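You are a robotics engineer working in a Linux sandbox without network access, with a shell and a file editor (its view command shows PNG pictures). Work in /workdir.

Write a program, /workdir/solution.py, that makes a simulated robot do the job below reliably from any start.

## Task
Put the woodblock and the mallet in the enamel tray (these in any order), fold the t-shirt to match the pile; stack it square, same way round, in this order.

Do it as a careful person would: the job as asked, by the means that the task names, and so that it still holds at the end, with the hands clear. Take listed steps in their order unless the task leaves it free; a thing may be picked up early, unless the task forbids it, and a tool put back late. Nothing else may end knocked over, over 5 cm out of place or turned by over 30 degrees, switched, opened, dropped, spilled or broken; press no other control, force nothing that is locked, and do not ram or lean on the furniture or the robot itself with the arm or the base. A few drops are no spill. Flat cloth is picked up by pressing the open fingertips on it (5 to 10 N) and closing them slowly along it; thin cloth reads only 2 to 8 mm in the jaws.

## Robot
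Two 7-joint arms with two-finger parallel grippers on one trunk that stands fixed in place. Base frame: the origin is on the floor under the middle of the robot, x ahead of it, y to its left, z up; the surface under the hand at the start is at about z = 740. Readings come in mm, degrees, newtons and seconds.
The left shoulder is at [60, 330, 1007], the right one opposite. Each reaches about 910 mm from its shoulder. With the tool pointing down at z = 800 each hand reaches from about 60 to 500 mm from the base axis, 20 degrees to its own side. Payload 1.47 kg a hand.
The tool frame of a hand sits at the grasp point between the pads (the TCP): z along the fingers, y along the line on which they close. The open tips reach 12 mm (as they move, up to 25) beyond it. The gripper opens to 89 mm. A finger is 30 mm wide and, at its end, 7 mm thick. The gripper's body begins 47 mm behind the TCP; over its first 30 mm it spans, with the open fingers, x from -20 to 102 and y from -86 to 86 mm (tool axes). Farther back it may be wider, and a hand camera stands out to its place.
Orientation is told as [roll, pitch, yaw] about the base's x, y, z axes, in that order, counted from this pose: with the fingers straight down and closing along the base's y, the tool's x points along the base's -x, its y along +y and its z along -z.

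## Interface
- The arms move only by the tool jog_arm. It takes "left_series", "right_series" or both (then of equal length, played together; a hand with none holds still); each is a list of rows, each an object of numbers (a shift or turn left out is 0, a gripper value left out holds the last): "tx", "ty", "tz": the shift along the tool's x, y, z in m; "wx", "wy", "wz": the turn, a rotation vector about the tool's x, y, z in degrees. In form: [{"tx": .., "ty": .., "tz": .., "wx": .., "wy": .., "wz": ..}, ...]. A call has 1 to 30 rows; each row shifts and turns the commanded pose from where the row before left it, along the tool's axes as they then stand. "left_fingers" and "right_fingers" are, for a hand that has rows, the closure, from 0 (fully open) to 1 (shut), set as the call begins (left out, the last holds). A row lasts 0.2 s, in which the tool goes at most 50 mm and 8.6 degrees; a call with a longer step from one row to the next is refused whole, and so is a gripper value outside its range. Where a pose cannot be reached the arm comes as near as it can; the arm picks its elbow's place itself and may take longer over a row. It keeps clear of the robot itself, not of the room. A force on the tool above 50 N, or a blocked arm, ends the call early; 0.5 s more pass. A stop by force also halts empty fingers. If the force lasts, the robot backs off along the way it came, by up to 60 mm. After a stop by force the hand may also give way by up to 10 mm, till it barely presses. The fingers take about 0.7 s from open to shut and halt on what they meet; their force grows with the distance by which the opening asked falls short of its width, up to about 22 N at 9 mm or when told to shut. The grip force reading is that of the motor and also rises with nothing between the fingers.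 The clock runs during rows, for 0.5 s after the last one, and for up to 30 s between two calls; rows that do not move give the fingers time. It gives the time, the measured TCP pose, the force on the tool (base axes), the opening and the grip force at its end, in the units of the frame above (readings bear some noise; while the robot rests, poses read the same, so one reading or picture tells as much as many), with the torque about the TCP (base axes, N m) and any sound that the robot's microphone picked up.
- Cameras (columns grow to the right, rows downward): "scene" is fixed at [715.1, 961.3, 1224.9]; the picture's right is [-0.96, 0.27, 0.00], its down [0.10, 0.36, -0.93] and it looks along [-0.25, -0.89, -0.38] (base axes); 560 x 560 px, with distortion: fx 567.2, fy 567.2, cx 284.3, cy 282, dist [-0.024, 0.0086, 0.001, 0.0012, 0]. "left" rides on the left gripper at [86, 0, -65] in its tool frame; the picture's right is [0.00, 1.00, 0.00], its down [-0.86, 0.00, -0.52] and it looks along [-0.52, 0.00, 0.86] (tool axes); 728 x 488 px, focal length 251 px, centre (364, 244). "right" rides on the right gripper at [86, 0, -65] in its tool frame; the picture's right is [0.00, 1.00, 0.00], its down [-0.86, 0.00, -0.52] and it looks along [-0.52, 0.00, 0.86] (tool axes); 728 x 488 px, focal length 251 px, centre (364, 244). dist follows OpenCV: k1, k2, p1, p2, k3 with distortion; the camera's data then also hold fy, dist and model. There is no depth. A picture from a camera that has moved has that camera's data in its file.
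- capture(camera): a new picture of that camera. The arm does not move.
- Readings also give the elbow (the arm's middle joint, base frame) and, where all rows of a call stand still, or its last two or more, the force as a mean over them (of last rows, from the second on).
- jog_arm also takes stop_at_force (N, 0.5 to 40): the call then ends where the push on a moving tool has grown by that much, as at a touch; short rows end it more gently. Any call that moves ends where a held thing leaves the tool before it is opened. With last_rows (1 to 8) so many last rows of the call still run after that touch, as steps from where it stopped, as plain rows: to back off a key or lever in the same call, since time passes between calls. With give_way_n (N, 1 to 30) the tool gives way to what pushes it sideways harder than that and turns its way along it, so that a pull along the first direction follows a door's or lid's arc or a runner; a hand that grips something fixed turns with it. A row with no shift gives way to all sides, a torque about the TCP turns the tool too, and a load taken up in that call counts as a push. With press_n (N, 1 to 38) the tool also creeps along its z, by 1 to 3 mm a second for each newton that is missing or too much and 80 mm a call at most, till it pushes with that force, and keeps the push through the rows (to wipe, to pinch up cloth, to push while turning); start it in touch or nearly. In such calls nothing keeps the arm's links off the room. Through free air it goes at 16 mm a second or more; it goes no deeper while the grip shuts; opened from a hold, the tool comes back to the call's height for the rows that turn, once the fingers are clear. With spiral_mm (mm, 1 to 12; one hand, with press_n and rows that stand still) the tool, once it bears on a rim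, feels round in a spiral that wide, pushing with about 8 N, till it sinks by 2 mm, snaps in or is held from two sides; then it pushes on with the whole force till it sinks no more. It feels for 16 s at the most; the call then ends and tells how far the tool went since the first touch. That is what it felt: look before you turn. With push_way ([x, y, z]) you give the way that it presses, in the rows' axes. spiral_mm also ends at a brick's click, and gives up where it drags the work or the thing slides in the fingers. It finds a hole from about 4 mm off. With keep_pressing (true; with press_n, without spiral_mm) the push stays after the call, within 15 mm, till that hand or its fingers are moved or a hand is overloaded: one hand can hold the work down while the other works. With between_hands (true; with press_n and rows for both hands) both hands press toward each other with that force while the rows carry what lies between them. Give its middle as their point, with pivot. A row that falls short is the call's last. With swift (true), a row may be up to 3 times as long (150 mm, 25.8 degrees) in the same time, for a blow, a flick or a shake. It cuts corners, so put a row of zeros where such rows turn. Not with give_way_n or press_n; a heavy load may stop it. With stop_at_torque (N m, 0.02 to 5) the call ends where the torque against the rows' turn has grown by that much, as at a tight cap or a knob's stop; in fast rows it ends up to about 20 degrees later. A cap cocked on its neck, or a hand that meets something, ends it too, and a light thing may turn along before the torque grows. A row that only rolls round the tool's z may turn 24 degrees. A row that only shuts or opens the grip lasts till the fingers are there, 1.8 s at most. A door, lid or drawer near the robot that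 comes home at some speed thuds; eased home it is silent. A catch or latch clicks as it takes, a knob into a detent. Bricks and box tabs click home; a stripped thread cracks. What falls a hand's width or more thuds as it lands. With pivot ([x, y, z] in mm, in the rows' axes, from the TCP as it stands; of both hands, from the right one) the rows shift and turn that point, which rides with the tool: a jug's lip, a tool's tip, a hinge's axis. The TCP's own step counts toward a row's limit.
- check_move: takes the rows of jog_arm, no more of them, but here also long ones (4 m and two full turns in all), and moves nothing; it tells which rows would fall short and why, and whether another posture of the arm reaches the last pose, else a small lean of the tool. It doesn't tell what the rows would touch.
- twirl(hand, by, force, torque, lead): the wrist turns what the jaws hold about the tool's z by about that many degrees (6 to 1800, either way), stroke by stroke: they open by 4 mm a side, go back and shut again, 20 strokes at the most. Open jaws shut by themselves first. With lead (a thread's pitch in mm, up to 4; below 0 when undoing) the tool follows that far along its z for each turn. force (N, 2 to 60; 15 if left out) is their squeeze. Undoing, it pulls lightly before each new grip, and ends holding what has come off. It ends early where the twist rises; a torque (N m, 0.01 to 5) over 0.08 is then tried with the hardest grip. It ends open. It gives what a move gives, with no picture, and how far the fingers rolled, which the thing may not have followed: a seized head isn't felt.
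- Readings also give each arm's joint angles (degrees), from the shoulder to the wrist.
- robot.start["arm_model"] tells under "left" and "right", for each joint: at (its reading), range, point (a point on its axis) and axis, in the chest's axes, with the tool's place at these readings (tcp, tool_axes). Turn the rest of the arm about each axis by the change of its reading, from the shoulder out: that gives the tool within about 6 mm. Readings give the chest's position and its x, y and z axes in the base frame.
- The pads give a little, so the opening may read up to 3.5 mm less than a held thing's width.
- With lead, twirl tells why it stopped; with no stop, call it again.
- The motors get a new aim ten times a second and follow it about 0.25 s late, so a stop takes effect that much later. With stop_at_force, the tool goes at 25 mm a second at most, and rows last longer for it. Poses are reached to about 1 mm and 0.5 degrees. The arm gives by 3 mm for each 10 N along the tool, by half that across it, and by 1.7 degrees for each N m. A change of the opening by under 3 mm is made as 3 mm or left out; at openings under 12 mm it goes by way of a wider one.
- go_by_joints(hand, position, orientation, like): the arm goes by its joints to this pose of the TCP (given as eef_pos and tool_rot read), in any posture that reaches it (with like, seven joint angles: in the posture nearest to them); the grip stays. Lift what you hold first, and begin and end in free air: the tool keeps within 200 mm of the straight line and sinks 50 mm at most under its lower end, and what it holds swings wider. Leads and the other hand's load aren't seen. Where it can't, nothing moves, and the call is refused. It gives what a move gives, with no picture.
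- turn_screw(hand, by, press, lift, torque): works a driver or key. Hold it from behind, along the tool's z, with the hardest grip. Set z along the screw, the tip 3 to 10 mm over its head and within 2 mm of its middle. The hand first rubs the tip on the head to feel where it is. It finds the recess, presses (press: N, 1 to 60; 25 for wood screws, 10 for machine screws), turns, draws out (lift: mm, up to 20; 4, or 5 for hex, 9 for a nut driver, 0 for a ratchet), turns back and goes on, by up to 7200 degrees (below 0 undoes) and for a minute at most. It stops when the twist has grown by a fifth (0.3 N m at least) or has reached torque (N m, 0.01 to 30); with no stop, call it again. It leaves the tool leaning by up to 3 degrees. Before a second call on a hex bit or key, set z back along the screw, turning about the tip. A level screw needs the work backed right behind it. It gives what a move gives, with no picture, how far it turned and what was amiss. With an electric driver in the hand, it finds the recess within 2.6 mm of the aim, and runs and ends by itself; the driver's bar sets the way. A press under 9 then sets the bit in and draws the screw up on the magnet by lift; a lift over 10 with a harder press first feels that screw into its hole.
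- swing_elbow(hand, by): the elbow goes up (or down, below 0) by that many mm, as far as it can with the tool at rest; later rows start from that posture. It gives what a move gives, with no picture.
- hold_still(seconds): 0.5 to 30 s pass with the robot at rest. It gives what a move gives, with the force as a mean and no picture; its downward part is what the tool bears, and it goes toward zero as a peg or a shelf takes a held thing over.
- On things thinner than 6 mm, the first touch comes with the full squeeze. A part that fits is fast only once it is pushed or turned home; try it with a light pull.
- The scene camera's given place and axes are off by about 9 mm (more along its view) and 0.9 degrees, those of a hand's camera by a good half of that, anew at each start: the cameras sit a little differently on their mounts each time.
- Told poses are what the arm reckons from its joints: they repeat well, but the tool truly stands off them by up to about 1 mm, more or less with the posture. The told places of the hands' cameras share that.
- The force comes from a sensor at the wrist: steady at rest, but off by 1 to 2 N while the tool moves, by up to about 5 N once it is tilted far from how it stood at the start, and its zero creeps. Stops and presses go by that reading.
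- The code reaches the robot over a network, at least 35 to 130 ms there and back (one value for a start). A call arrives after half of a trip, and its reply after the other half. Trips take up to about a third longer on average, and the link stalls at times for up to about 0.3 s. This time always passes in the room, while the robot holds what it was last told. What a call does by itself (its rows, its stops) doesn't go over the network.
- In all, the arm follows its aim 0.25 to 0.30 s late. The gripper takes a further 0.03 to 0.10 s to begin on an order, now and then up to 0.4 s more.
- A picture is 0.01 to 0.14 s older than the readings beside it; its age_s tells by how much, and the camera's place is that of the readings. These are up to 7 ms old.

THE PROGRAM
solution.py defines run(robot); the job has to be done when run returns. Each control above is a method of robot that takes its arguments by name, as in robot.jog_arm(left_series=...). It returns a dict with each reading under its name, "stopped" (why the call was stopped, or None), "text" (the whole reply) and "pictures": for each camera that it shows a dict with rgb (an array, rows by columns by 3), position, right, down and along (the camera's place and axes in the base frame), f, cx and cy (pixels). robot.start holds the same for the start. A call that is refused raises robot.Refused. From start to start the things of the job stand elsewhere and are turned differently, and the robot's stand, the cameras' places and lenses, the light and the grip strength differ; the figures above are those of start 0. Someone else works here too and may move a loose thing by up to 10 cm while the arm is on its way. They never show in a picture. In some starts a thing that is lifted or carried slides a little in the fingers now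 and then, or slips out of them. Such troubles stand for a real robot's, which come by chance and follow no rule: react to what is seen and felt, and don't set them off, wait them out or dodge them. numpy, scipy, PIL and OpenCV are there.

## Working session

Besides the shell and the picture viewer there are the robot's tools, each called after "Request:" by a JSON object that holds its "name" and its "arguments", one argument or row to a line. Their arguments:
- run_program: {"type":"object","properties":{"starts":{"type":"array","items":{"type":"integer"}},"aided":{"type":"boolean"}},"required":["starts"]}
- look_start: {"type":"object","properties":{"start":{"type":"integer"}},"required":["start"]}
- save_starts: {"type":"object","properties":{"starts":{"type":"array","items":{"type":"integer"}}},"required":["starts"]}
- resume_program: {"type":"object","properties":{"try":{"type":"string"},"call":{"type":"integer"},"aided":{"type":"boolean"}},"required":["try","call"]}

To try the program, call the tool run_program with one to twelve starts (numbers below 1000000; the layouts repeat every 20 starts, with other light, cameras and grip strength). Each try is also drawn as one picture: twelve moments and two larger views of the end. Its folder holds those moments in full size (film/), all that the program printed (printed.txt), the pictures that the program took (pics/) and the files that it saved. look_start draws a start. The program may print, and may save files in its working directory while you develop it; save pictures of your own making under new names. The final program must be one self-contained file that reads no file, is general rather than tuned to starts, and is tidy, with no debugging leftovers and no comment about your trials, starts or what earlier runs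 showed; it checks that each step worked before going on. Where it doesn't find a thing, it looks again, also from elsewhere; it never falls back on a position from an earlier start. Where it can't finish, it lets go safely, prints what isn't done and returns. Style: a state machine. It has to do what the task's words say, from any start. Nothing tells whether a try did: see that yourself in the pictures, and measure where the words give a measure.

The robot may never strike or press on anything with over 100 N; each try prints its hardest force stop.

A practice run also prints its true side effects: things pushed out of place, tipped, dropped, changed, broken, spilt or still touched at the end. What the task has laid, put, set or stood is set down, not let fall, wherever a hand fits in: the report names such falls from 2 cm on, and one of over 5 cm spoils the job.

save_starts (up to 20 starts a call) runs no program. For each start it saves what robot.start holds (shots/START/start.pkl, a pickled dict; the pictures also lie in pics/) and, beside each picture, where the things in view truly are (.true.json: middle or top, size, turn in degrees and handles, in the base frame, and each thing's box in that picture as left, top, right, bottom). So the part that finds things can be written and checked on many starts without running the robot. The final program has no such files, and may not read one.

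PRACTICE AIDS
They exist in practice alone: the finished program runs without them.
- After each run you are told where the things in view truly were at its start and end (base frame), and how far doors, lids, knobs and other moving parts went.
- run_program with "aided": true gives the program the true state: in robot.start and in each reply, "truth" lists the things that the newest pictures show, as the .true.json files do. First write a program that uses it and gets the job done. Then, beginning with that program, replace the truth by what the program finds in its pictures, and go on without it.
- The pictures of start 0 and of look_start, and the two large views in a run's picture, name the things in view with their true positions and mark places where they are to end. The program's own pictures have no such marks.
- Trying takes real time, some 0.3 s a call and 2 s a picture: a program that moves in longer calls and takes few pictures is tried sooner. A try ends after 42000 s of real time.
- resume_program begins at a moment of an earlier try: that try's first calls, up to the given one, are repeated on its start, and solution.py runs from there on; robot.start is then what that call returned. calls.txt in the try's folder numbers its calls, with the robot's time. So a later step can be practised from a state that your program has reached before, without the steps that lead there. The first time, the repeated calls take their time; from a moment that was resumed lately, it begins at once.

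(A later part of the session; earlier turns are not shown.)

```bash
cd /workdir; sed -n 300,345p dev/job.py; echo ------; cat dev/vision.py
```

```text
        self.carry(chain(lifting), "lift")
        half = self.stretch(lambda half: pair(hanging, half, 1150, 180), 180, 250, 1.6)
        away = print_in_view(self.picture("right")) > 2500
        self.carry(chain(laying(half, away)), "lay")
        self.release({h: (5 if away else -5, 0) for h in HANDS})
        self.last_seen = np.array([x + 280, y])
        return self.inspect

    def lay_by_hem(self):
        """Lifts the shirt by its hem corners and lays it down on its face."""
        frame, x, y = self.frame, self.near, self.lane
        far = -np.sign(frame.left[1])
        angle = heading(-far * frame.left)
        half = self.hem_width / 2 - 12
        first = 90 + 45 * far if self.face_up else 180 - 45 * far
        last = 90 - 45 * far if self.face_up else first
        away = (far > 0) != self.face_up
        hanging, between = (x + (100 if away else 380), y), (first + last) / 2

        def laying(half):
            way = ((15, 1200), (55, 1140), (410, 785), (450, 757)) if away else ((510, 1200), (470, 1140), (98, 785), (58, 757))
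            return [pair((x + u, y), half - slack, z, yaw) for (u, z), yaw, slack in zip(way, (between, between, last, last), (0, 0, 1, 4))]

        lifting = [pair(frame.at(140, 0), half, 960, first, angle=angle), pair(frame.at(200, 0), half, 1180, between, angle=angle),
                   pair(hanging, half, 1235, between)]
        self.pinch(pair(frame.at(12, 0), half, TABLE, first, angle=angle), 36, lifting + laying(half))
        self.carry(chain(lifting), "lift2")
        half = self.stretch(lambda half: pair(hanging, half, 1235, between), half, half + 26, 1.4)
        self.carry(chain(laying(half)), "lay2")
        self.last_seen = np.array([x + 255, y])
        way = np.array([1.0 if away else -1.0, 0.0])
        if V["side"] == "S1" and not self.face_up:
            self.frame = Frame(np.array([self.arms.aim["left"][0], y]) + 18 * way, -way)
            return self.fold_hem
        self.release({h: V["sweep"] * way for h in HANDS}, 26)
        return self.inspect

    def fold_hem(self):
        """Folds both hem corners in, while the hands still hold them."""
        arms, frame = self.arms, self.frame
        for hand in HANDS:
            start, outward = arms.aim[hand], np.array([0.0, SIDE[hand]])
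            roll = 2 * (SIDE[hand] * 180 - start[3])
            self.carry({hand: arc(start, pose((start[0], self.lane + SIDE[hand] * V["to"]), TABLE + 18, start[3] + roll, -14 * outward))}, "hem")
            self.robot.snap("scene", "hem")  #DEV
            self.release({hand: -10 * (frame.up + outward)}, 30)
------


CELL = 2.0
BAND = 6.0
GRID = np.stack(np.meshgrid(np.arange(1000, 100, -CELL), np.arange(860, -760, -CELL), indexing="ij"), -1)
TRAY_SIZE = (240.0, 150.0)
TRAY_RIM = TABLE + 25
PILE_TOP = TABLE + 40
HEM_WIDTH = 315.0
FINGER_GAP = 0.785


def disc(radius):
    return cv2.getStructuringElement(cv2.MORPH_ELLIPSE, (2 * int(radius / CELL) + 1,) * 2)


def grown(mask, radius):
    return cv2.dilate(mask.astype(np.uint8), disc(radius)) > 0


def tints(rgb):
    """How red, how blue and how light each pixel is, on a logarithmic scale."""
    log = np.log(rgb + 6)
    return log[..., 0] - log[..., 1], log[..., 2] - log[..., 1], log.max(2)


def is_yellow(red, blue):
    return (blue < -0.38) & (-blue > 1.65 * red)


class Frame:
    """Axes on the table: u runs along `up`, v to the left of it."""

    def __init__(self, origin, up):
        self.origin, self.up = np.asarray(origin, float), unit(up)
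        self.left = across(self.up)

    def local(self, points):
        return (points - self.origin) @ self.up, (points - self.origin) @ self.left

    def at(self, u, v):
        return self.origin + u * self.up + v * self.left


class Patch:
    """A connected region of a flattened picture, with its smallest enclosing rectangle."""

    def __init__(self, contour, hidden):
        self.mask = cv2.drawContours(np.zeros(hidden.shape, np.uint8), [contour], -1, 1, -1) > 0
        self.points = GRID[self.mask]
        self.rim = GRID[contour[:, 0, 1], contour[:, 0, 0]]
        self.area = len(self.points) * CELL ** 2
        self.whole = not (grown(self.mask, 6) & hidden).any()
        centre, sides, angle = cv2.minAreaRect(self.rim.astype(np.float32))
        self.frame = Frame(centre, towards(angle + 90 * (sides[1] > sides[0])))
        self.length, self.width = max(sides) + CELL, min(sides) + CELL
        self.fill = self.area / (self.length * self.width)


class Sight:
    """A hand camera's picture laid flat on a level plane, its colours counted from the table's own."""

    def __init__(self, picture, error, level):
        right, down, along = (np.array(picture[k], float) for k in ("right", "down", "along"))
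        self.eye = np.array(picture["position"], float)
        self.right = unit(right[:2])
        self.eye[:2] -= error[0] * self.right + error[1] * across(self.right)
        self.eye += error[2] * along
        rays = np.dstack([GRID - self.eye[:2], np.full(GRID.shape[:2], level - self.eye[2])])
        depth = np.maximum(rays @ along, 1e-3)
        x, y = np.clip(rays @ right / depth, -3, 3), np.clip(rays @ down / depth, -3, 3)
        k1, k2 = picture.get("dist", (0, 0))[:2]
        bulge = 1 + k1 * (x * x + y * y) + k2 * (x * x + y * y) ** 2
        col = (picture["cx"] + picture["f"] * x * bulge).astype(np.float32)
        row = (picture["cy"] + picture.get("fy", picture["f"]) * y * bulge).astype(np.float32)
        rgb = cv2.GaussianBlur(np.asarray(picture["rgb"], np.float32), (0, 0), 0.7)
        inside = (col > 0) & (col < rgb.shape[1] - 1) & (row > 0) & (row < rgb.shape[0] - 1)
        red, blue, light = tints(cv2.remap(rgb, col, row, cv2.INTER_LINEAR))
        table = inside & (blue > -0.38) & (GRID[..., 0] > 320) & (np.linalg.norm(rays[..., :2], axis=2) < 450)
        table &= light > np.median(light[table]) - 0.5
        self.red, self.blue, self.light = (c - np.median(c[table]) for c in (red, blue, light))
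        fingers = (y > 0.1) & (np.abs(np.abs(x) - 0.48 - y / 2) < 0.15 + y / 2) & (self.light < -0.7)
        self.hidden = ~inside | (y > 0.8) | grown(~grown(~fingers, 8), 10)
        self.yellow = ~self.hidden & is_yellow(self.red, self.blue)
        self.wood = ~self.hidden & (self.red > 0.19) & (-self.blue < 1.5 * self.red)

    def patches(self, mask, least):
        mask = cv2.morphologyEx(mask.astype(np.uint8), cv2.MORPH_OPEN, disc(2))
        contours = cv2.findContours(mask, cv2.RETR_EXTERNAL, cv2.CHAIN_APPROX_NONE)[0]
        return [Patch(c, self.hidden) for c in contours if cv2.contourArea(c) * CELL ** 2 > least]

    def cloths(self, leave_out=None):
        mask = self.yellow | (self.wood & ~grown(~grown(self.yellow, 10), 10))
        return self.patches(mask if leave_out is None else mask & ~leave_out, 8000)

    def printed(self, cloth):
        """The points of a garment that bear its print."""
        return GRID[~grown(~cloth.mask, 4) & ~self.yellow & (self.red > 0.2) & (self.light > -0.6)]


def error_along_view(pictures):
    """How far a camera sits ahead of its told place, from the gap between the open fingers in its pictures."""
    light = np.max([p["rgb"].max(2) / np.median(p["rgb"].max(2)) for p in pictures], 0)
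    f, cx, cy = (pictures[0][k] for k in ("f", "cx", "cy"))
    dark = cv2.blur(light, (3, 9))[int(cy + 0.3 * f):int(cy + 0.55 * f)] < 0.5
    gap = np.min(dark[:, int(cx):].argmax(1) + dark[:, int(cx)::-1].argmax(1)) / f
    return 118 * (1 - FINGER_GAP / gap) if 0.8 < gap / FINGER_GAP < 1.35 else 0.0


def error_across_view(ahead, back):
    """How far a camera's pictures are shifted, from two taken at one place and facing opposite ways."""
    reach = 16
    a, b = (cv2.GaussianBlur((s.yellow | s.wood).astype(np.float32), (0, 0), 1.5) for s in (ahead, back))
    shared = ~grown(ahead.hidden | back.hidden, reach * CELL) & (GRID[..., 0] > 240)
    inner = np.s_[reach:-reach, reach:-reach]
    misfit = cv2.matchTemplate(a, b[inner], cv2.TM_SQDIFF, mask=shared[inner].astype(np.float32))
    cell = np.array(np.unravel_index(np.argmin(misfit), misfit.shape))
    if np.abs(cell - reach).max() == reach:
        return None
    shift = (reach - cell) * CELL / 2
    return np.array([shift @ ahead.right, shift @ across(ahead.right)])


def near_edge(sights):
    """The x of the table's near edge: where the plain top first gives way to floor or stand."""
    ends = []
    for s in sights:
        band = np.abs(GRID[0, :, 1] - s.eye[1]) < 130
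        rows = GRID[:, 0, 0] < 380
        red, light = (cv2.blur(c, (9, 1))[rows][:, band] for c in (s.red, s.light))
        step = np.abs(light[2:] - light[:-2]) + 2 * np.abs(red[2:] - red[:-2])
        ends.append(np.percentile(step, 30, axis=1))
    step = np.mean(ends, 0)
    return float(GRID[rows, 0, 0][1:-1][np.argmax(step > 0.12)]) if step.max() > 0.12 else None


def find_tray(sight):
    """The tray's frame, from the outer edge of its bright rim in a picture laid flat at the rim's height."""
    light = np.where(sight.hidden, np.nan, sight.light)
    size = max(light.shape) + 150
    long, short = (int(round(s / 2 / CELL)) for s in TRAY_SIZE)
    best = (0.0, None)
    for angle in np.arange(-90, 90, 2.0):
        turn = cv2.getRotationMatrix2D((light.shape[1] / 2, light.shape[0] / 2), -angle, 1)
        turn[:, 2] += (size - np.array(light.shape[::-1])) / 2
        turned = cv2.warpAffine(light, turn, (size, size), borderValue=np.nan)
        four = []
        for axis, half, span in ((1, short, (1, 2 * long - 12)), (0, long, (2 * short - 12, 1))):
            rise = np.nan_to_num(np.roll(turned, -2, axis) - np.roll(turned, 2, axis))
            four += [np.roll(cv2.blur(np.clip(s * rise, 0, 0.3), span), s * half, axis) for s in (1, -1)]
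        _, score, _, cell = cv2.minMaxLoc(np.minimum.reduce(four) + sum(four) / 8)
        if score > best[0]:
            col, row = cv2.invertAffineTransform(turn) @ (*cell, 1)
            best = (score, Frame(GRID[0, 0] - CELL * np.array([row, col]), towards(angle)))
    find_tray.score = best[0]  #DEV
    return best[1] if best[0] > 0.23 else None


def find_tool(sight, name, edge):
    """The woodblock's or mallet's frame; the mallet's points to its head."""
    on_table = (GRID[..., 0] > edge + 4) & ~grown(np.any([c.mask for c in sight.cloths()], 0) & ~sight.hidden, 3)
    slope = -sight.blue / np.maximum(sight.red, 0.01)
    tint, length, width = (slope < 0.7, 80, 54) if name == "woodblock" else (slope > 0.8, 154, 50)
    found = [p for p in sight.patches(sight.wood & tint & on_table, 2000)
             if p.whole and -12 < p.length - length < 30 and -12 < p.width - width < 30]
    if not found:
        return None
    tool = min(found, key=lambda p: abs(p.length - length) + abs(p.width - width))
    if name == "mallet":
        frame = tool.frame
        for _ in range(2):
            u, v = frame.local(tool.points)
            if u.mean() < (u.min() + u.max()) / 2:
                frame, u, v = Frame(frame.origin, -frame.up), -u, -v
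            shaft = (u > u.min() + 10) & (u < u.max() - 58)
            slant, offset = np.polyfit(u[shaft], v[shaft], 1)
            middle = (u.min() + u.max()) / 2
            frame = Frame(frame.at(middle, offset + slant * middle), frame.up + slant * frame.left)
        tool.frame = frame
    return tool


def print_in_view(picture):
    """How many pixels of print the right camera sees on the shirt that hangs between the hands."""
    red, blue = (c - np.median(c[:100]) for c in tints(cv2.GaussianBlur(np.asarray(picture["rgb"], np.float32), (0, 0), 0.7))[:2])
    yellow = is_yellow(red, blue)
    inner = ~grown(~grown(yellow, 14 * CELL), 18 * CELL)
    return int((inner & ~yellow & (red > 0.18))[:, :int(picture["cx"]) - 60].sum())


def find_hem(cloth):
    """A straight edge as wide as the shirt with square corners: its frame (up into the shirt) and width."""
    hull = cv2.approxPolyDP(cv2.convexHull(cloth.rim.astype(np.float32)), 4, True)[:, 0]
    best = (0.0, None, None)
    for i, a in enumerate(hull):
        for b in hull[:i]:
            width = np.linalg.norm(a - b)
            if not 0.82 < width / HEM_WIDTH < 1.12:
                continue
            up = across(a - b) * np.sign(across(a - b) @ (cloth.frame.origin - a))
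            u, v = Frame((a + b) / 2, up).local(cloth.points)
            strip = u < 110
            within = np.sum(strip & (u > -2) & (np.abs(v) < width / 2 + 2))
            match = within / (strip.sum() - within + 112 * (width + 4) / CELL ** 2)
            if match > best[0]:
                best = (match, Frame((a + b) / 2, up), width)
    find_hem.score = best[0]  #DEV
    if best[0] < 0.84:
        return None
    a, b = (hem_corner(cloth, best[1], side) for side in (1, -1))
    return Frame((a + b) / 2, -across(a - b)), float(np.linalg.norm(a - b))


def hem_corner(cloth, frame, side):
    u, v = frame.local(cloth.rim)
    out = np.where(u < u.min() + 70, side * v - u, -np.inf)
    return cloth.rim[out > out.max() - 2].mean(0)


def collar_middle(cloth, frame):
    """Midway between the two tips of the collar, or None if they do not show."""
    hull = cv2.approxPolyDP(cv2.convexHull(cloth.rim.astype(np.float32)), 3, True)[:, 0]
    top = frame.local(hull)[0].max()
    middles = [(a + b) / 2 for a, b in zip(hull, np.roll(hull, 1, 0))
               if 85 < abs((a - b) @ frame.left) < 140 and frame.local((a + b) / 2)[0] > top - 16]
    return middles[0] if middles else None


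def edges(cloth, frame, first, last):
    """Where a cloth's left and right edges run between two levels of the frame."""
    u, v = frame.local(cloth.points)
    bands = [v[np.abs(u - level) < BAND / 2] for level in np.arange(first, last, BAND)]
    return np.array([(b.max() + 1, b.min() - 1) for b in bands if len(b)]).reshape(-1, 2)


def print_frame(sight, cloth):
    """The frame of a folded shirt, pointing to its collar, away from the print; None if no print shows."""
    marks = sight.printed(cloth)
    if len(marks) * CELL ** 2 < 500:
        return None
    offset = cloth.frame.origin - marks.mean(0)
    ways = [s * w for w in (cloth.frame.up, cloth.frame.left) for s in (1, -1)]
    return Frame(cloth.frame.origin, max(ways, key=lambda w: w @ offset))


def packet_frame(cloth, collar_way):
    """The frame of a folded shirt, set by its side edges and its fold, and its length."""
    frame = Frame(cloth.frame.origin, collar_way)
    for _ in range(3):
        u = frame.local(cloth.rim)[0]
        midline = edges(cloth, frame, u.min() + 20, u.max() - 50).mean(1)
        fold = edges(cloth, Frame(frame.origin, -frame.left), -60, 60)[:, 1]
        slant = np.mean([np.polyfit(BAND * np.arange(len(line)), line, 1)[0] for line in (midline, fold)])
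        foot = np.median(fold)
        frame = Frame(frame.at((foot + u.max()) / 2, midline.mean()), frame.up + slant * frame.left)
    return frame, float(u.max() + 1 - foot)


def outermost(cloth, frame, side, depth):
    """The middle of a sleeve's outer end, and how far out that end lies."""
    u, v = frame.local(cloth.points)
    out = side * v - 1000 * (u < 170)
    return u[out > out.max() - depth].mean(), out.max()


def far_tips(points):
    """The two points of a footprint that lie farthest apart, the left one first."""
    hull = cv2.convexHull(points.astype(np.float32))[:, 0]
    gaps = np.linalg.norm(hull[:, None] - hull, axis=2)
    return sorted(hull[list(np.unravel_index(gaps.argmax(), gaps.shape))], key=lambda p: -p[1])
```

```bash
cd /workdir; cat dev/motion.py; echo ------; cat dev/devlog.py; echo -----; cat dev/mock3.py; echo ----; cat dev/tags.py; cat dev/lg.sh
```

```text
import numpy as np
import cv2
from scipy.spatial.transform import Rotation

HANDS = ("left", "right")
SIDE = {"left": 1.0, "right": -1.0}
SHOULDER = {hand: np.array([60.0, 330.0 * SIDE[hand], 1007.0]) for hand in HANDS}
CAMERA = np.array([86.0, 0.0, -65.0])
TABLE = 740.0
TIP = 25.0
GIVE = 0.45
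WRIST_REACH = (200.0, 618.0)
DOWN = np.diag([-1.0, 1.0, -1.0])


def unit(v):
    return np.asarray(v, float) / max(np.linalg.norm(v), 1e-9)


def heading(v):
    return float(np.degrees(np.arctan2(v[1], v[0])))


def towards(angle):
    return np.array([np.cos(np.radians(angle)), np.sin(np.radians(angle))])


def across(v):
    return np.array([-v[1], v[0]], float)


def near_angle(angle, to, period=360.0):
    return to + (angle - to + period / 2) % period - period / 2


def turned_by(axis, angle):
    return cv2.Rodrigues(unit(axis) * np.radians(angle))[0]


def pose(xy, z, yaw, lean=(0.0, 0.0)):
    """Place of the shut fingertips, turn about the vertical, and the way the fingers lean (degrees)."""
    return np.array([xy[0], xy[1], z, yaw, lean[0], lean[1]], float)


def shifted(p, xy=(0.0, 0.0), z=0.0):
    return p + np.array([xy[0], xy[1], z, 0, 0, 0])


def tool_frame(p):
    axes = turned_by((p[5], -p[4], 0), np.hypot(p[4], p[5])) @ turned_by((0, 0, 1), p[3]) @ DOWN
    return p[:3] - TIP * axes[:, 2], axes


def wrist_distance(hand, p):
    down = tool_frame(p)[1][:, 2]
    flange = p[:3] - 272 * down - SHOULDER[hand]
    forearm = unit(flange) + (0, 0, -0.5)
    return np.linalg.norm(flange - 76 * unit(forearm - down * (down @ forearm)))


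def within_reach(hand, p, level=False):
    """The pose with its fingers leaning as much as the arm needs to get there; with `level`, both alike."""
    way = unit(p[:2] - SHOULDER[hand][:2])
    if level and abs(way @ towards(p[3])) > 0.4:
        way = towards(p[3]) * np.sign(way @ towards(p[3]))
    for _ in range(60):
        lean, distance = p[4:] @ way, wrist_distance(hand, p)
        if distance > WRIST_REACH[1] + max(0, lean - 30) and lean < 52:
            p = pose(p, p[2], p[3], p[4:] + way)
        elif distance < WRIST_REACH[0] and lean > -25:
            p = pose(p, p[2], p[3], p[4:] - way)
        else:
            break
    return p


def overhang(p, width):
    """How far the lowest corner of fingers this far open lies under the place of the pose."""
    tilt = np.abs(tool_frame(p)[1][2])
    drawn_back = 55 - np.sqrt(55 ** 2 - max(0, width / 2 - 8) ** 2)
    return tilt[0] * 15 + tilt[1] * (width / 2 + 5) - tilt[2] * drawn_back


def viewing(eye, yaw):
    """The pose that puts a hand's camera at `eye`, looking nearly straight down."""
    p = pose((0, 0), 0, yaw, -17 * towards(yaw))
    place, axes = tool_frame(p)
    p[:3] = np.asarray(eye) - place - axes @ CAMERA
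    return p


def pair(middle, half, z, yaw, lean=(0.0, 0.0), angle=90.0):
    """Mirrored poses on a line at `angle`; `lean` tilts the left and the right wrist outward."""
    way = towards(angle)
    return {h: pose(middle + SIDE[h] * half * way, z, angle - 90 + SIDE[h] * yaw, -SIDE[h] * tilt * way)
            for h, tilt in zip(HANDS, lean)}


def chain(stops):
    stops = list(stops)
    return {h: [stop[h] for stop in stops] for h in stops[0]}


class Linkage:
    """The joints of one arm, to foresee which posture keeps it within its limits and off the wall."""

    def __init__(self, hand, model):
        self.hand = hand
        self.at, self.points, self.hinges, self.tcp = (np.array(model[k], float) for k in ("at", "point", "axis", "tcp"))
        self.axes, self.range = np.array(model["tool_axes"]).T, np.array(model["range"]).T

    def placed(self, joints):
        """The tool's place and axes, and the joints' places and axes."""
        turn, shift, points, hinges = np.eye(3), np.array([0.0, 0.0, SHOULDER[self.hand][2]]), [], []
        for point, hinge, angle in zip(self.points, self.hinges, joints - self.at):
            points.append(turn @ point + shift)
            hinges.append(turn @ hinge)
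            step = turned_by(hinges[-1], angle)
            turn, shift = step @ turn, step @ (shift - points[-1]) + points[-1]
        return turn @ self.tcp + shift, turn @ self.axes, np.array(points), np.array(hinges)

    def moved(self, joints, p, rounds=1, free=1.0):
        """The joint angles that bring the tool to a pose with the least change of the free ones."""
        place, axes = tool_frame(p)
        for _ in range(rounds):
            tcp, tool_axes, points, hinges = self.placed(joints)
            rates = np.vstack([np.cross(hinges, tcp - points).T / 1000, hinges.T]) * free
            miss = np.r_[(place - tcp) / 1000, cv2.Rodrigues(axes @ tool_axes.T)[0].ravel()]
            change = np.degrees(rates.T @ np.linalg.solve(rates @ rates.T + 1e-5 * np.eye(6), miss))
            joints = joints + change / max(1, np.abs(change).max() / 25)
        return joints

    def strain(self, joints, wall):
        points, hinges = self.placed(joints)[2:]
        forearm = points[3] + 90 * SIDE[self.hand] * np.sign(self.hinges[3][1]) * hinges[3]
        spare = np.minimum(joints - self.range[0], self.range[1] - joints).min()
        return max(0, wall + 110 - forearm[1]) + 3 * max(0, 12 - spare)

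    def posture(self, now, path, wall):
        """The best joint angles at the start of a path, coming from those of `now`."""
        place, axes = tool_frame(path[0])
        bearing = heading(place[:2] - 200 * axes[:2, 2] - SHOULDER[self.hand][:2])
        roll = SIDE[self.hand] * (path[0][3] - bearing) - 180
        best = (np.inf, None)
        for twist in (0, 15, -15, 30, -30, 45, -45, 65, -65):
            if best[0] < abs(twist) / 5:
                break
            guess = np.array([-SIDE[self.hand] * bearing - twist, 10, twist, 110, 0, 80, roll])
            ways = [self.moved(guess, path[0], 12, np.arange(7) != 2)]
            for p in path[1:]:
                ways.append(self.moved(ways[-1], p))
            ways += [now + share * (ways[0] - now) for share in (0.3, 0.5, 0.7)]
            miss = np.linalg.norm(self.placed(ways[0])[0] - place)
            best = min(best, (max(self.strain(q, wall) for q in ways) + abs(twist) / 5 + miss, ways[0]), key=lambda b: b[0])
        return best[1]


class Arms:
    """Moves the hands through poses given in the base frame."""

    def __init__(self, robot):
        self.robot = robot
        self.last = robot.start
        self.linkage = {h: Linkage(h, robot.start["arm_model"][h]) for h in HANDS}
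        self.wall = -515.0
        self.aim = {h: self.measured(h, 0.0) for h in HANDS}

    def measured(self, hand, yaw_near=None):
        axes = Rotation.from_euler("xyz", self.last[hand + "_tool_rot"], degrees=True).as_matrix() @ DOWN
        z = axes[:, 2]
        tilt = np.degrees(np.arccos(np.clip(-z[2], -1, 1)))
        upright = turned_by((-z[1], z[0], 0), tilt) @ axes
        yaw = near_angle(heading(-upright[:2, 0]), self.aim[hand][3] if yaw_near is None else yaw_near)
        tip = np.array(self.last[hand + "_eef_pos"]) + TIP * z
        return pose(tip, tip[2], yaw, unit(z[:2]) * tilt)

    def force(self, hand):
        return np.array(self.last[hand + "_wrist_force"], float)

    def width(self, hand):
        return self.last[hand + "_grip_width"]

    def raised(self, hand, by):
        return shifted(self.aim[hand], z=by)

    def arrived(self, hand, goal, crept=False):
        """Notes where a call has left the hand; true if that is at its goal."""
        stopped = bool(self.last["stopped"])
        seen = self.measured(hand, self.aim[hand][3] if stopped else goal[3])
        seen[:3] -= GIVE * self.force(hand)
        load = np.linalg.norm(self.force(hand))
        short = np.linalg.norm(seen[:3] - goal[:3]) > 6 + 0.8 * load or np.abs(seen[3:] - goal[3:]).max() > 4 + 0.3 * load
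        self.aim[hand] = seen if stopped or short or crept else goal
        if short or stopped: log("   SHORT" if not stopped else "   STOP", hand, np.round(goal).astype(int), np.round(seen).astype(int), str(self.last["stopped"] or self.last["text"])[:90].replace("\n", " "))  #DEV
        return not stopped and (crept or not short)

    @staticmethod
    def steps(at, ways, step):
        """Cuts the ways into rows that the robot accepts; all hands pass their waypoints together."""
        out = {h: [] for h in ways}
        for stops in zip(*ways.values()):
            to = {h: within_reach(h, p) for h, p in zip(ways, stops)}
            count = 1
            for h in ways:
                d = to[h] - at[h]
                shift = np.linalg.norm(d[:3]) + TIP * np.radians(np.linalg.norm(d[4:]))
                count = max(count, int(np.ceil(shift / step)), int(np.ceil(np.linalg.norm(d[3:]) / 7.4)))
            for h in ways:
                out[h] += [at[h] + (to[h] - at[h]) * i / count for i in range(1, count + 1)]
            at = to
        return out

    def rows(self, hand, poses):
        place, axes = tool_frame(self.aim[hand])
        out = []
        for p in poses:
            to, to_axes = tool_frame(p)
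            shift = axes.T @ (to - place) / 1000
            spin = Rotation.from_matrix(axes.T @ to_axes).as_rotvec(degrees=True)
            out.append(dict(zip(("tx", "ty", "tz", "wx", "wy", "wz"), map(float, (*shift, *spin)))))
            place, axes = to, to_axes
        return out

    def go(self, ways, widths=None, step=48.0, **options):
        """Follows the waypoints of one or both hands. True if nothing stopped them and all arrived."""
        path = self.steps(self.aim, {h: np.atleast_2d(w) for h, w in ways.items()}, step)
        for first in range(0, max(map(len, path.values())), 30):
            part = {h: p[first:first + 30] for h, p in path.items()}
            call = {h + "_series": self.rows(h, p) for h, p in part.items()}
            call.update({h + "_fingers": float(np.clip(1 - w / 89, 0, 1)) for h, w in (widths or {}).items()})
            self.last = self.robot.jog_arm(**call, **options)
            if not all([self.arrived(h, p[-1], "press_n" in options) for h, p in part.items()]):
                return False
        return True

    def fingers(self, widths):
        return self.go({h: self.aim[h] for h in widths}, widths)

    def travel(self, hand, p, then=()):
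        """Takes a hand through free air to a new pose, in a posture that suits the way it `then` goes."""
        p = within_reach(hand, p)
        if np.abs(p - self.aim[hand]).max() < 1:
            return True
        place, axes = tool_frame(p)
        turn = Rotation.from_matrix(axes @ DOWN).as_euler("xyz", degrees=True)
        path = [p] + self.steps({hand: p}, {hand: then}, 48)[hand]
        joints = self.linkage[hand].posture(np.array(self.last[hand + "_joint angles"]), path, self.wall)
        try:
            self.last = self.robot.go_by_joints(hand=hand, position=place.tolist(), orientation=turn.tolist(), like=joints.tolist())
            log("      like", hand, np.round(joints).astype(int).tolist(), "off", np.round(self.last[hand + "_joint angles"] - joints).astype(int).tolist()) if np.abs(self.last[hand + "_joint angles"] - joints).max() > 4 else 0  #DEV
        except self.robot.Refused as refusal:
            log("   REFUSED", hand, np.round(self.aim[hand]).astype(int), np.round(p).astype(int), refusal)  #DEV
            return self.go({hand: p})
        return self.arrived(hand, p)
------
import time
T0 = time.time()
V = {}
TRUTH = {}


def log(*a):
    with open("dev.log", "a") as f:
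        print(*a, file=f)


def say(a, tag):
    r = a.last
    log(f"[{time.time()-T0:5.0f}|{r['time']:5.1f}] {tag:9s}", *[f"{h[0]}:{np.round(a.measured(h)).astype(int).tolist()} F{np.round(a.force(h)).astype(int).tolist()} w{a.width(h)} e{np.round(r[h+'_elbow'][1:]).astype(int).tolist()}".replace(", ", ",") for h in HANDS])


def told(r, tag):
    for t in r.get("truth", []):
        TRUTH[t["name"] + ("0" if "folded" in t["name"] and t["centre"][2] < 760 else "")] = t
        if t["name"] == "yellow t-shirt" and tag:
            log("   truth", tag, "own", str(np.array(t["own_corners"] + [t["neck"]]).astype(int).tolist()).replace(", ", ","), "top", t["top_z"], "rect", str(np.array(t["corners"])[:, :2].astype(int).tolist()).replace(", ", ","))


MALLETS = {0: (620, 209), 1: (529, 252), 2: (609, 206), 3: (475, 303), 4: (636, 159), 5: (525, 239), 6: (545, 320), 7: (466, 239), 8: (512, 154), 9: (573, 206), 10: (578, 264), 11: (419, 262), 12: (623, 343), 13: (495, 261), 14: (651, 172), 15: (486, 243), 16: (524, 305), 17: (494, 291), 18: (478, 352), 19: (563, 204)}


class Counting:
    def __init__(self, robot):
        self.robot, self.start, self.Refused, self.n = robot, robot.start, robot.Refused, 0

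    def __getattr__(self, name):
        def call(**k):
            self.n += 1
            return getattr(self.robot, name)(**k)
        return call

    def snap(self, camera, tag):
        r = self.capture(camera=camera)
        log(f"   pic {self.n} {camera} {tag}")
        return r


def layout():
    if "mallet" not in TRUTH:
        return None
    return min(MALLETS, key=lambda k: np.linalg.norm(np.array(MALLETS[k]) - TRUTH["mallet"]["centre"][:2]))


-----
"""Scripted flat world + simulated arms: catches Python errors, reach, wall and arm-arm clearance."""
import sys; sys.path.insert(0,'/workdir/dev')
from mock2 import *
import mock2
def fk(m,q):
    R=np.eye(3); t=np.array([0,0,1007.]); P=[];A=[]
    for a,p,ax,x in zip(m['at'],m['point'],m['axis'],q):
        p=R@p+t; ax=R@ax; ax=ax/np.linalg.norm(ax); P.append(p); A.append(ax)
        r=cv2.Rodrigues(ax*np.radians(x-a))[0]; R=r@R; t=r@(t-p)+p
    return R@m['tcp']+t, R@np.array(m['tool_axes']).T, np.array(P), np.array(A)
def seg(a,b,r,n=5): return [(*(a+(b-a)*t),r) for t in np.linspace(0,1,n)]
class Mock3(Mock):
    def __init__(s,n):
        try: super().__init__(n)
        except KeyError: raise
        if 'folded yellow t-shirt' not in s.T: s.T['folded yellow t-shirt']=dict(name='folded yellow t-shirt',centre=[520,-455,771],yaw=5)
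        s.q={h:np.array(s.start[h+'_joint angles'],float) for h in s.p}; s.m=s.start['arm_model']
        hy=s.T['yellow t-shirt']['centre'][1]-(26 if n in (4,5,8,10,15,18) else 0); s.wall=hy-575
        s.state='';s.worst={}; s.stop=None
    def note(s,k,v,info=''):
        d=s.worst.setdefault(s.state,{})
        if k not in d or v<d[k][0]: d[k]=(v,info)
    def body(s,h):
        p,R,P,A=fk(s.m[h],s.q[h]); x,y,z=R.T; tip=p+25*z; sg=1 if h=='left' else -1
        out=A[3]*np.sign(A[3]@s.ax0[h]) if False else A[3]*s.sgn[h]
        arm=seg(P[1],P[3],60)+seg(P[3],P[3]+90*out,60,3)+seg(P[3],P[4],50,7)+seg(P[4],P[6],50,3)
        w=s.w[h]/2+14
        grip=seg(P[6],tip-110*z,45,4)+seg(tip-92*z-w*y,tip-92*z+w*y,26)+seg(tip-130*z-30*y,tip-130*z+30*y,36,3)
        cam=seg(p+86*x-70*z-28*y,p+86*x-70*z+28*y,20,3)
        fing=seg(tip-10*z+s.w[h]/2*y,tip-60*z+w*y,12,3)+seg(tip-10*z-s.w[h]/2*y,tip-60*z-w*y,12,3)
        return np.array(arm),np.array(grip+cam),np.array(fing)
    @property
    def sgn(s):
        return {h:np.sign(s.m[h]['axis'][3][1])*(1 if h=='left' else -1) for h in s.p}
    def audit(s):
        B={h:s.body(h) for h in s.p}; a,b=(np.vstack(B[h]) for h in s.p)
        d=np.linalg.norm(a[:,None,:3]-b[:,:3],axis=2)-a[:,None,3]-b[:,3]
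        info=lambda h: np.round(s.p[h]).astype(int).tolist()
        s.note('gap',d.min(),(np.unravel_index(d.argmin(),d.shape),info('left'),info('right')))
        s.note('wall',(b[:,1]-b[:,3]).min()-s.wall,(int((b[:,1]-b[:,3]).argmin()),info('right')))
        s.note('elbow',fk(s.m['right'],s.q['right'])[2][3][1]-s.wall-153,info('right'))
        for h in s.p:
            s.note('table',(B[h][1][:,2]-B[h][1][:,3]).min()-740,(h,info(h)))
            lim=np.array(s.m[h]['range']); mg=np.minimum(s.q[h]-lim[:,0],lim[:,1]-s.q[h]); s.note('joint',mg.min(),(h,int(mg.argmin())+1,info(h)))
    def step(s,h):
        lim=np.array(s.m[h]['range']); q=s.q[h]
        for _ in range(4):
            p,R,P,A=fk(s.m[h],q); J=np.vstack([np.cross(A,p-P).T/1000,A.T]); e=np.r_[(s.p[h]-p)/1000,cv2.Rodrigues(s.R[h]@R.T)[0].ravel()]
            q=np.clip(q+np.degrees(J.T@np.linalg.solve(J@J.T+1e-5*np.eye(6),e)),lim[:,0],lim[:,1])
        s.q[h]=q; p,R,P,A=fk(s.m[h],q)
        s.note('short',-np.linalg.norm(p-s.p[h])-np.degrees(np.linalg.norm(cv2.Rodrigues(s.R[h]@R.T)[0])),(h,np.round(s.p[h]).tolist()))
        s.note('j4',q[3]-22,(h,np.round(s.p[h]).tolist()))
    def jog_arm(s,**k):
        n0=len(s.trace); r=super().jog_arm(**k); new=s.trace[n0:]
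        by={h:[t for t in new if t[1]==h] for h in s.p}
        for i in range(max(map(len,by.values()))):
            for h in s.p:
                if by[h]: s.p[h],s.R[h]=by[h][i][2],by[h][i][3]; s.step(h)
            s.audit()
        if TRACE and s.state==TRACE: print('   ',[(np.round(s.p[h]).astype(int).tolist(),np.round(s.q[h]).astype(int).tolist(),np.round(fk(s.m[h],s.q[h])[2][3]).astype(int).tolist()) for h in s.p])
        return r
    def go_by_joints(s,hand,position,orientation,like):
        q0=s.q[hand].copy(); s.calls+=1
        for t in np.linspace(0,1,7)[1:]:
            s.q[hand]=q0+(np.array(like)-q0)*t; s.p[hand]=fk(s.m[hand],s.q[hand])[0]; st=s.state; s.state+='/J'; s.audit(); s.state=st
        s.p[hand]=np.array(position); s.R[hand]=Rot.from_euler('xyz',orientation,degrees=True).as_matrix()@D; s.step(hand)
        s.t+=3; return s.reply()
    def check_move(s,**k): return {'text':'every row is in reach'}
    def reply(s):
        r=super().reply()
        for h in s.p:
            z=s.R[h][:,2]; tilt=np.abs(s.R[h][2]); w=s.w[h]
            low=s.p[h][2]+25*z[2]-(tilt[0]*15+tilt[1]*(w/2+5)-tilt[2]*(55-np.sqrt(55**2-max(0,w/2-8)**2)))
            r[h+'_wrist_force']=[0,0,max(0,(744-low)*1.2)]
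            if hasattr(s,'q'): r[h+'_joint angles']=s.q[h].tolist(); r[h+'_elbow']=fk(s.m[h],s.q[h])[2][3].tolist()
        return r
LIM=dict(gap=25,wall=25,elbow=-999,table=15,joint=6,short=-2,j4=0)
def test(n,override=None):
    G={}; exec(open('/workdir/solution.py').read(),G); G['log']=lambda *a: print(*a) if VERB or str(a[0]).startswith('MISHAP') else None
    m=Mock3(n); J=G['Job']; A=n not in (4,5,8,10,15,18)
    if override: G['VARIANTS'][n]=dict(G['VARIANTS'].get(n,{}),**{k:float(v) if v[-1].isdigit() and v[0]!='S' else v for k,v in override.items()})
    V=G['V']; G['print_in_view']=lambda p: 7000*A
    def put(P,o,a): return P@R2(a).T+o
    def wrap(name,fn=None):
        if not hasattr(J,name): return
        old=getattr(J,name)
        def new(self,*a,**k):
            m.state=name
            r=old(self,*a,**k)
            if fn: fn(self)
            return r
        new.__name__=name; setattr(J,name,new)
    SP=FLAT*(0.75,1)
    def s1(j): m.shirt=[(put(SP,(j.near+145,j.lane),3) if A else put(SP,(j.near+465,j.lane),183),YEL)]
    def s2(j): m.fr=((j.near+40,j.lane),2) if A else ((j.near+468,j.lane),181); m.shirt=[(put(FLAT,*m.fr),YEL)]
    def s3(j):
        P=FLAT.copy()
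        for part,side in j.folded:
            k=(P[:,1]*side>92)&((P[:,0]>100) if part=='sleeve' else (P[:,0]<100)); P[k,1]=side*(92 if part=='sleeve' else 88)
        m.shirt=[(put(P,*m.fr),YEL)]
    def s4(j):
        a=np.degrees(np.arctan2(*j.frame.up[::-1])); c=j.frame.origin
        m.shirt=[(rect(c,a,226,184),YEL),(rect(c-50*j.frame.up,a,70,40),PUR)]
    for name,fn in dict(survey=None,check_tools=None,put_away=None,choose_lane=None,inspect=None,open_by_tips=s1,lay_by_hem=s2,fold_hem=s3,check_sides=None,fold_sleeve=s3,fold_corner=s3,stroke=None,fold_half=s4,check_packet=None,turn_round=s4,stack=None,check_stack=None).items(): wrap(name,fn)
    t=time.time(); G['run'](m); print(n,{k:v for k,v in V.items() if k in ('side','T')},'robot time',round(m.t),'calls',m.calls,'pics',m.n,'cpu',round(time.time()-t))
    for st,d in m.worst.items():
        for k,(v,info) in d.items():
            if v<LIM[k]: print('    ',st,k,round(v),str(info).replace('np.int64',''))
    return m
VERB='-v' in sys.argv; TRACE=next((a[1:] for a in sys.argv if a[0]=='@'),None)
if __name__=='__main__':
    os.chdir('/tmp'); ov=dict(a.split('=') for a in sys.argv[1:] if '=' in a)
    for n in sys.argv[1:]:
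        if n.isdigit(): test(int(n),ov)
----
"""tags.py ROUND starts(comma) tag[:k],tag.. [span= size=]: one row per start; tag 'packet' = hand picture, 's.packet' = scene; k = index (default last)"""
import sys,re,glob,numpy as np,cv2
sys.path.insert(0,'/workdir/dev')
from viz import *
def pics(run):
    out=[]
    for l in open(f'/workdir/runs/{run}/dev.log'):
        m=re.match(r'\s+pic (\d+) (\w+) ?(\w*)',l)
        if m: out.append((int(m[1]),m[2],m[3]))
    ns=sorted(int(f.split('/')[-1][:3]) for f in glob.glob(f'/workdir/runs/{run}/pics/*.png') if '/000_' not in f)
    return [(n,c,t) for n,(_,c,t) in zip(ns,out)]
def pile(run):
    L=re.findall(r'pile \[\s*(-?\d+)\.\s+(-?\d+)\.\] (-?\d+) .*\[\[(.*?)\], (.*?)\]',open(f'/workdir/runs/{run}/dev.log').read())
    m=L[-1]; c=[float(x) for x in m[3].split(',')]
    return np.array(c[:2]),(float(m[4])+45)%90-45
def tile(run,tag,span,size):
    tag,_,k=tag.partition(':'); k=int(k) if k else -1
    cam,_,t=tag.rpartition('.'); P=pics(run)
    sel=[p for p in P if p[2]==t and (p[1][0]==cam[:1].lower() if cam else p[1]!='scene')]
    try: n,c,_=sel[k]
    except IndexError: return np.zeros((size,size,3),np.uint8),''
    d=load(f'/workdir/runs/{run}/pics/{n:03d}_{c}.png'); lab=f'{run.split("start")[1]}:{n} {t}'
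    if c=='scene':
        prev=[p for p in P if p[0]<n and p[1]!='scene'][-1]; cen=load(f'/workdir/runs/{run}/pics/{prev[0]:03d}_{prev[1]}.png')['position'][:2]
        r=130
        if t in ('over','down','end'): cen=pile(run)[0]; r=90 if t=='over' else 60
        if t in('packet','half','lift3'): r=95
        u,v=proj(d,[*cen,860 if t in('over','lift3') else 790])[0].astype(int); u=np.clip(u,r,560-r); v=np.clip(v,r,560-r)
        im=cv2.resize(d['rgb'][v-r:v+r,u-r:u+r],(size,size),interpolation=cv2.INTER_CUBIC)
    elif cam in ('L','R') or t in ('lift3','over'):
        im=cv2.resize(d['rgb'][:,120:608],(size,size),interpolation=cv2.INTER_AREA)
    else:
        cen=d['position'][:2]; z=750; sp=span
        if t in ('end','aside','pile'): cen,a=pile(run); z=800 if t!='pile' else 780; sp=360
        if t in ('close','packet'): sp=360; z=760
        im=ortho(d,cen[0]-sp/2,cen[0]+sp/2,cen[1]-sp/2,cen[1]+sp/2,sp/size,z)[:size,:size]
        if t in ('end','pile'):
            a=np.radians(a); R=np.array([[np.cos(a),-np.sin(a)],[np.sin(a),np.cos(a)]])
            Q=np.array([[1,1],[1,-1],[-1,-1],[-1,1]])*(114.5,94.5)@R.T
            im=np.ascontiguousarray(im); cv2.polylines(im,[np.round(size/2-Q[:,::-1]*size/sp).astype(np.int32)],True,(0,90,160),1)
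    return np.clip(im*(215/np.percentile(im,99)),0,255).astype(np.uint8),lab
if __name__=='__main__':
    o=dict(a.split('=') for a in sys.argv if '=' in a); tags=sys.argv[3].split(',')
    T=[tile(f'{sys.argv[1]}_start{s}',t,int(o.get('span',520)),int(o.get('size',260))) for s in sys.argv[2].split(',') for t in tags]
    sheet([t[0] for t in T],int(o.get('cols',len(tags))),'/tmp/seq.png',labels=[t[1] for t in T])
# lg.sh RUN from_state
awk "/^== $2/{p=1} p" /workdir/runs/$1/dev.log | grep -vE "^\[.*(down|stretch|set |woodblock|mallet|press)|like|tray|tool |^left_|^right_|not found|truth gave|truth pile" | sed -E 's/ e\[[-0-9,]*\]//g; s/ rect .*//; s/ [lr]:\[4[45][0-9],-?[0-9]+,1000,[^w]*w[0-9.]*//' | cut -c1-200
```

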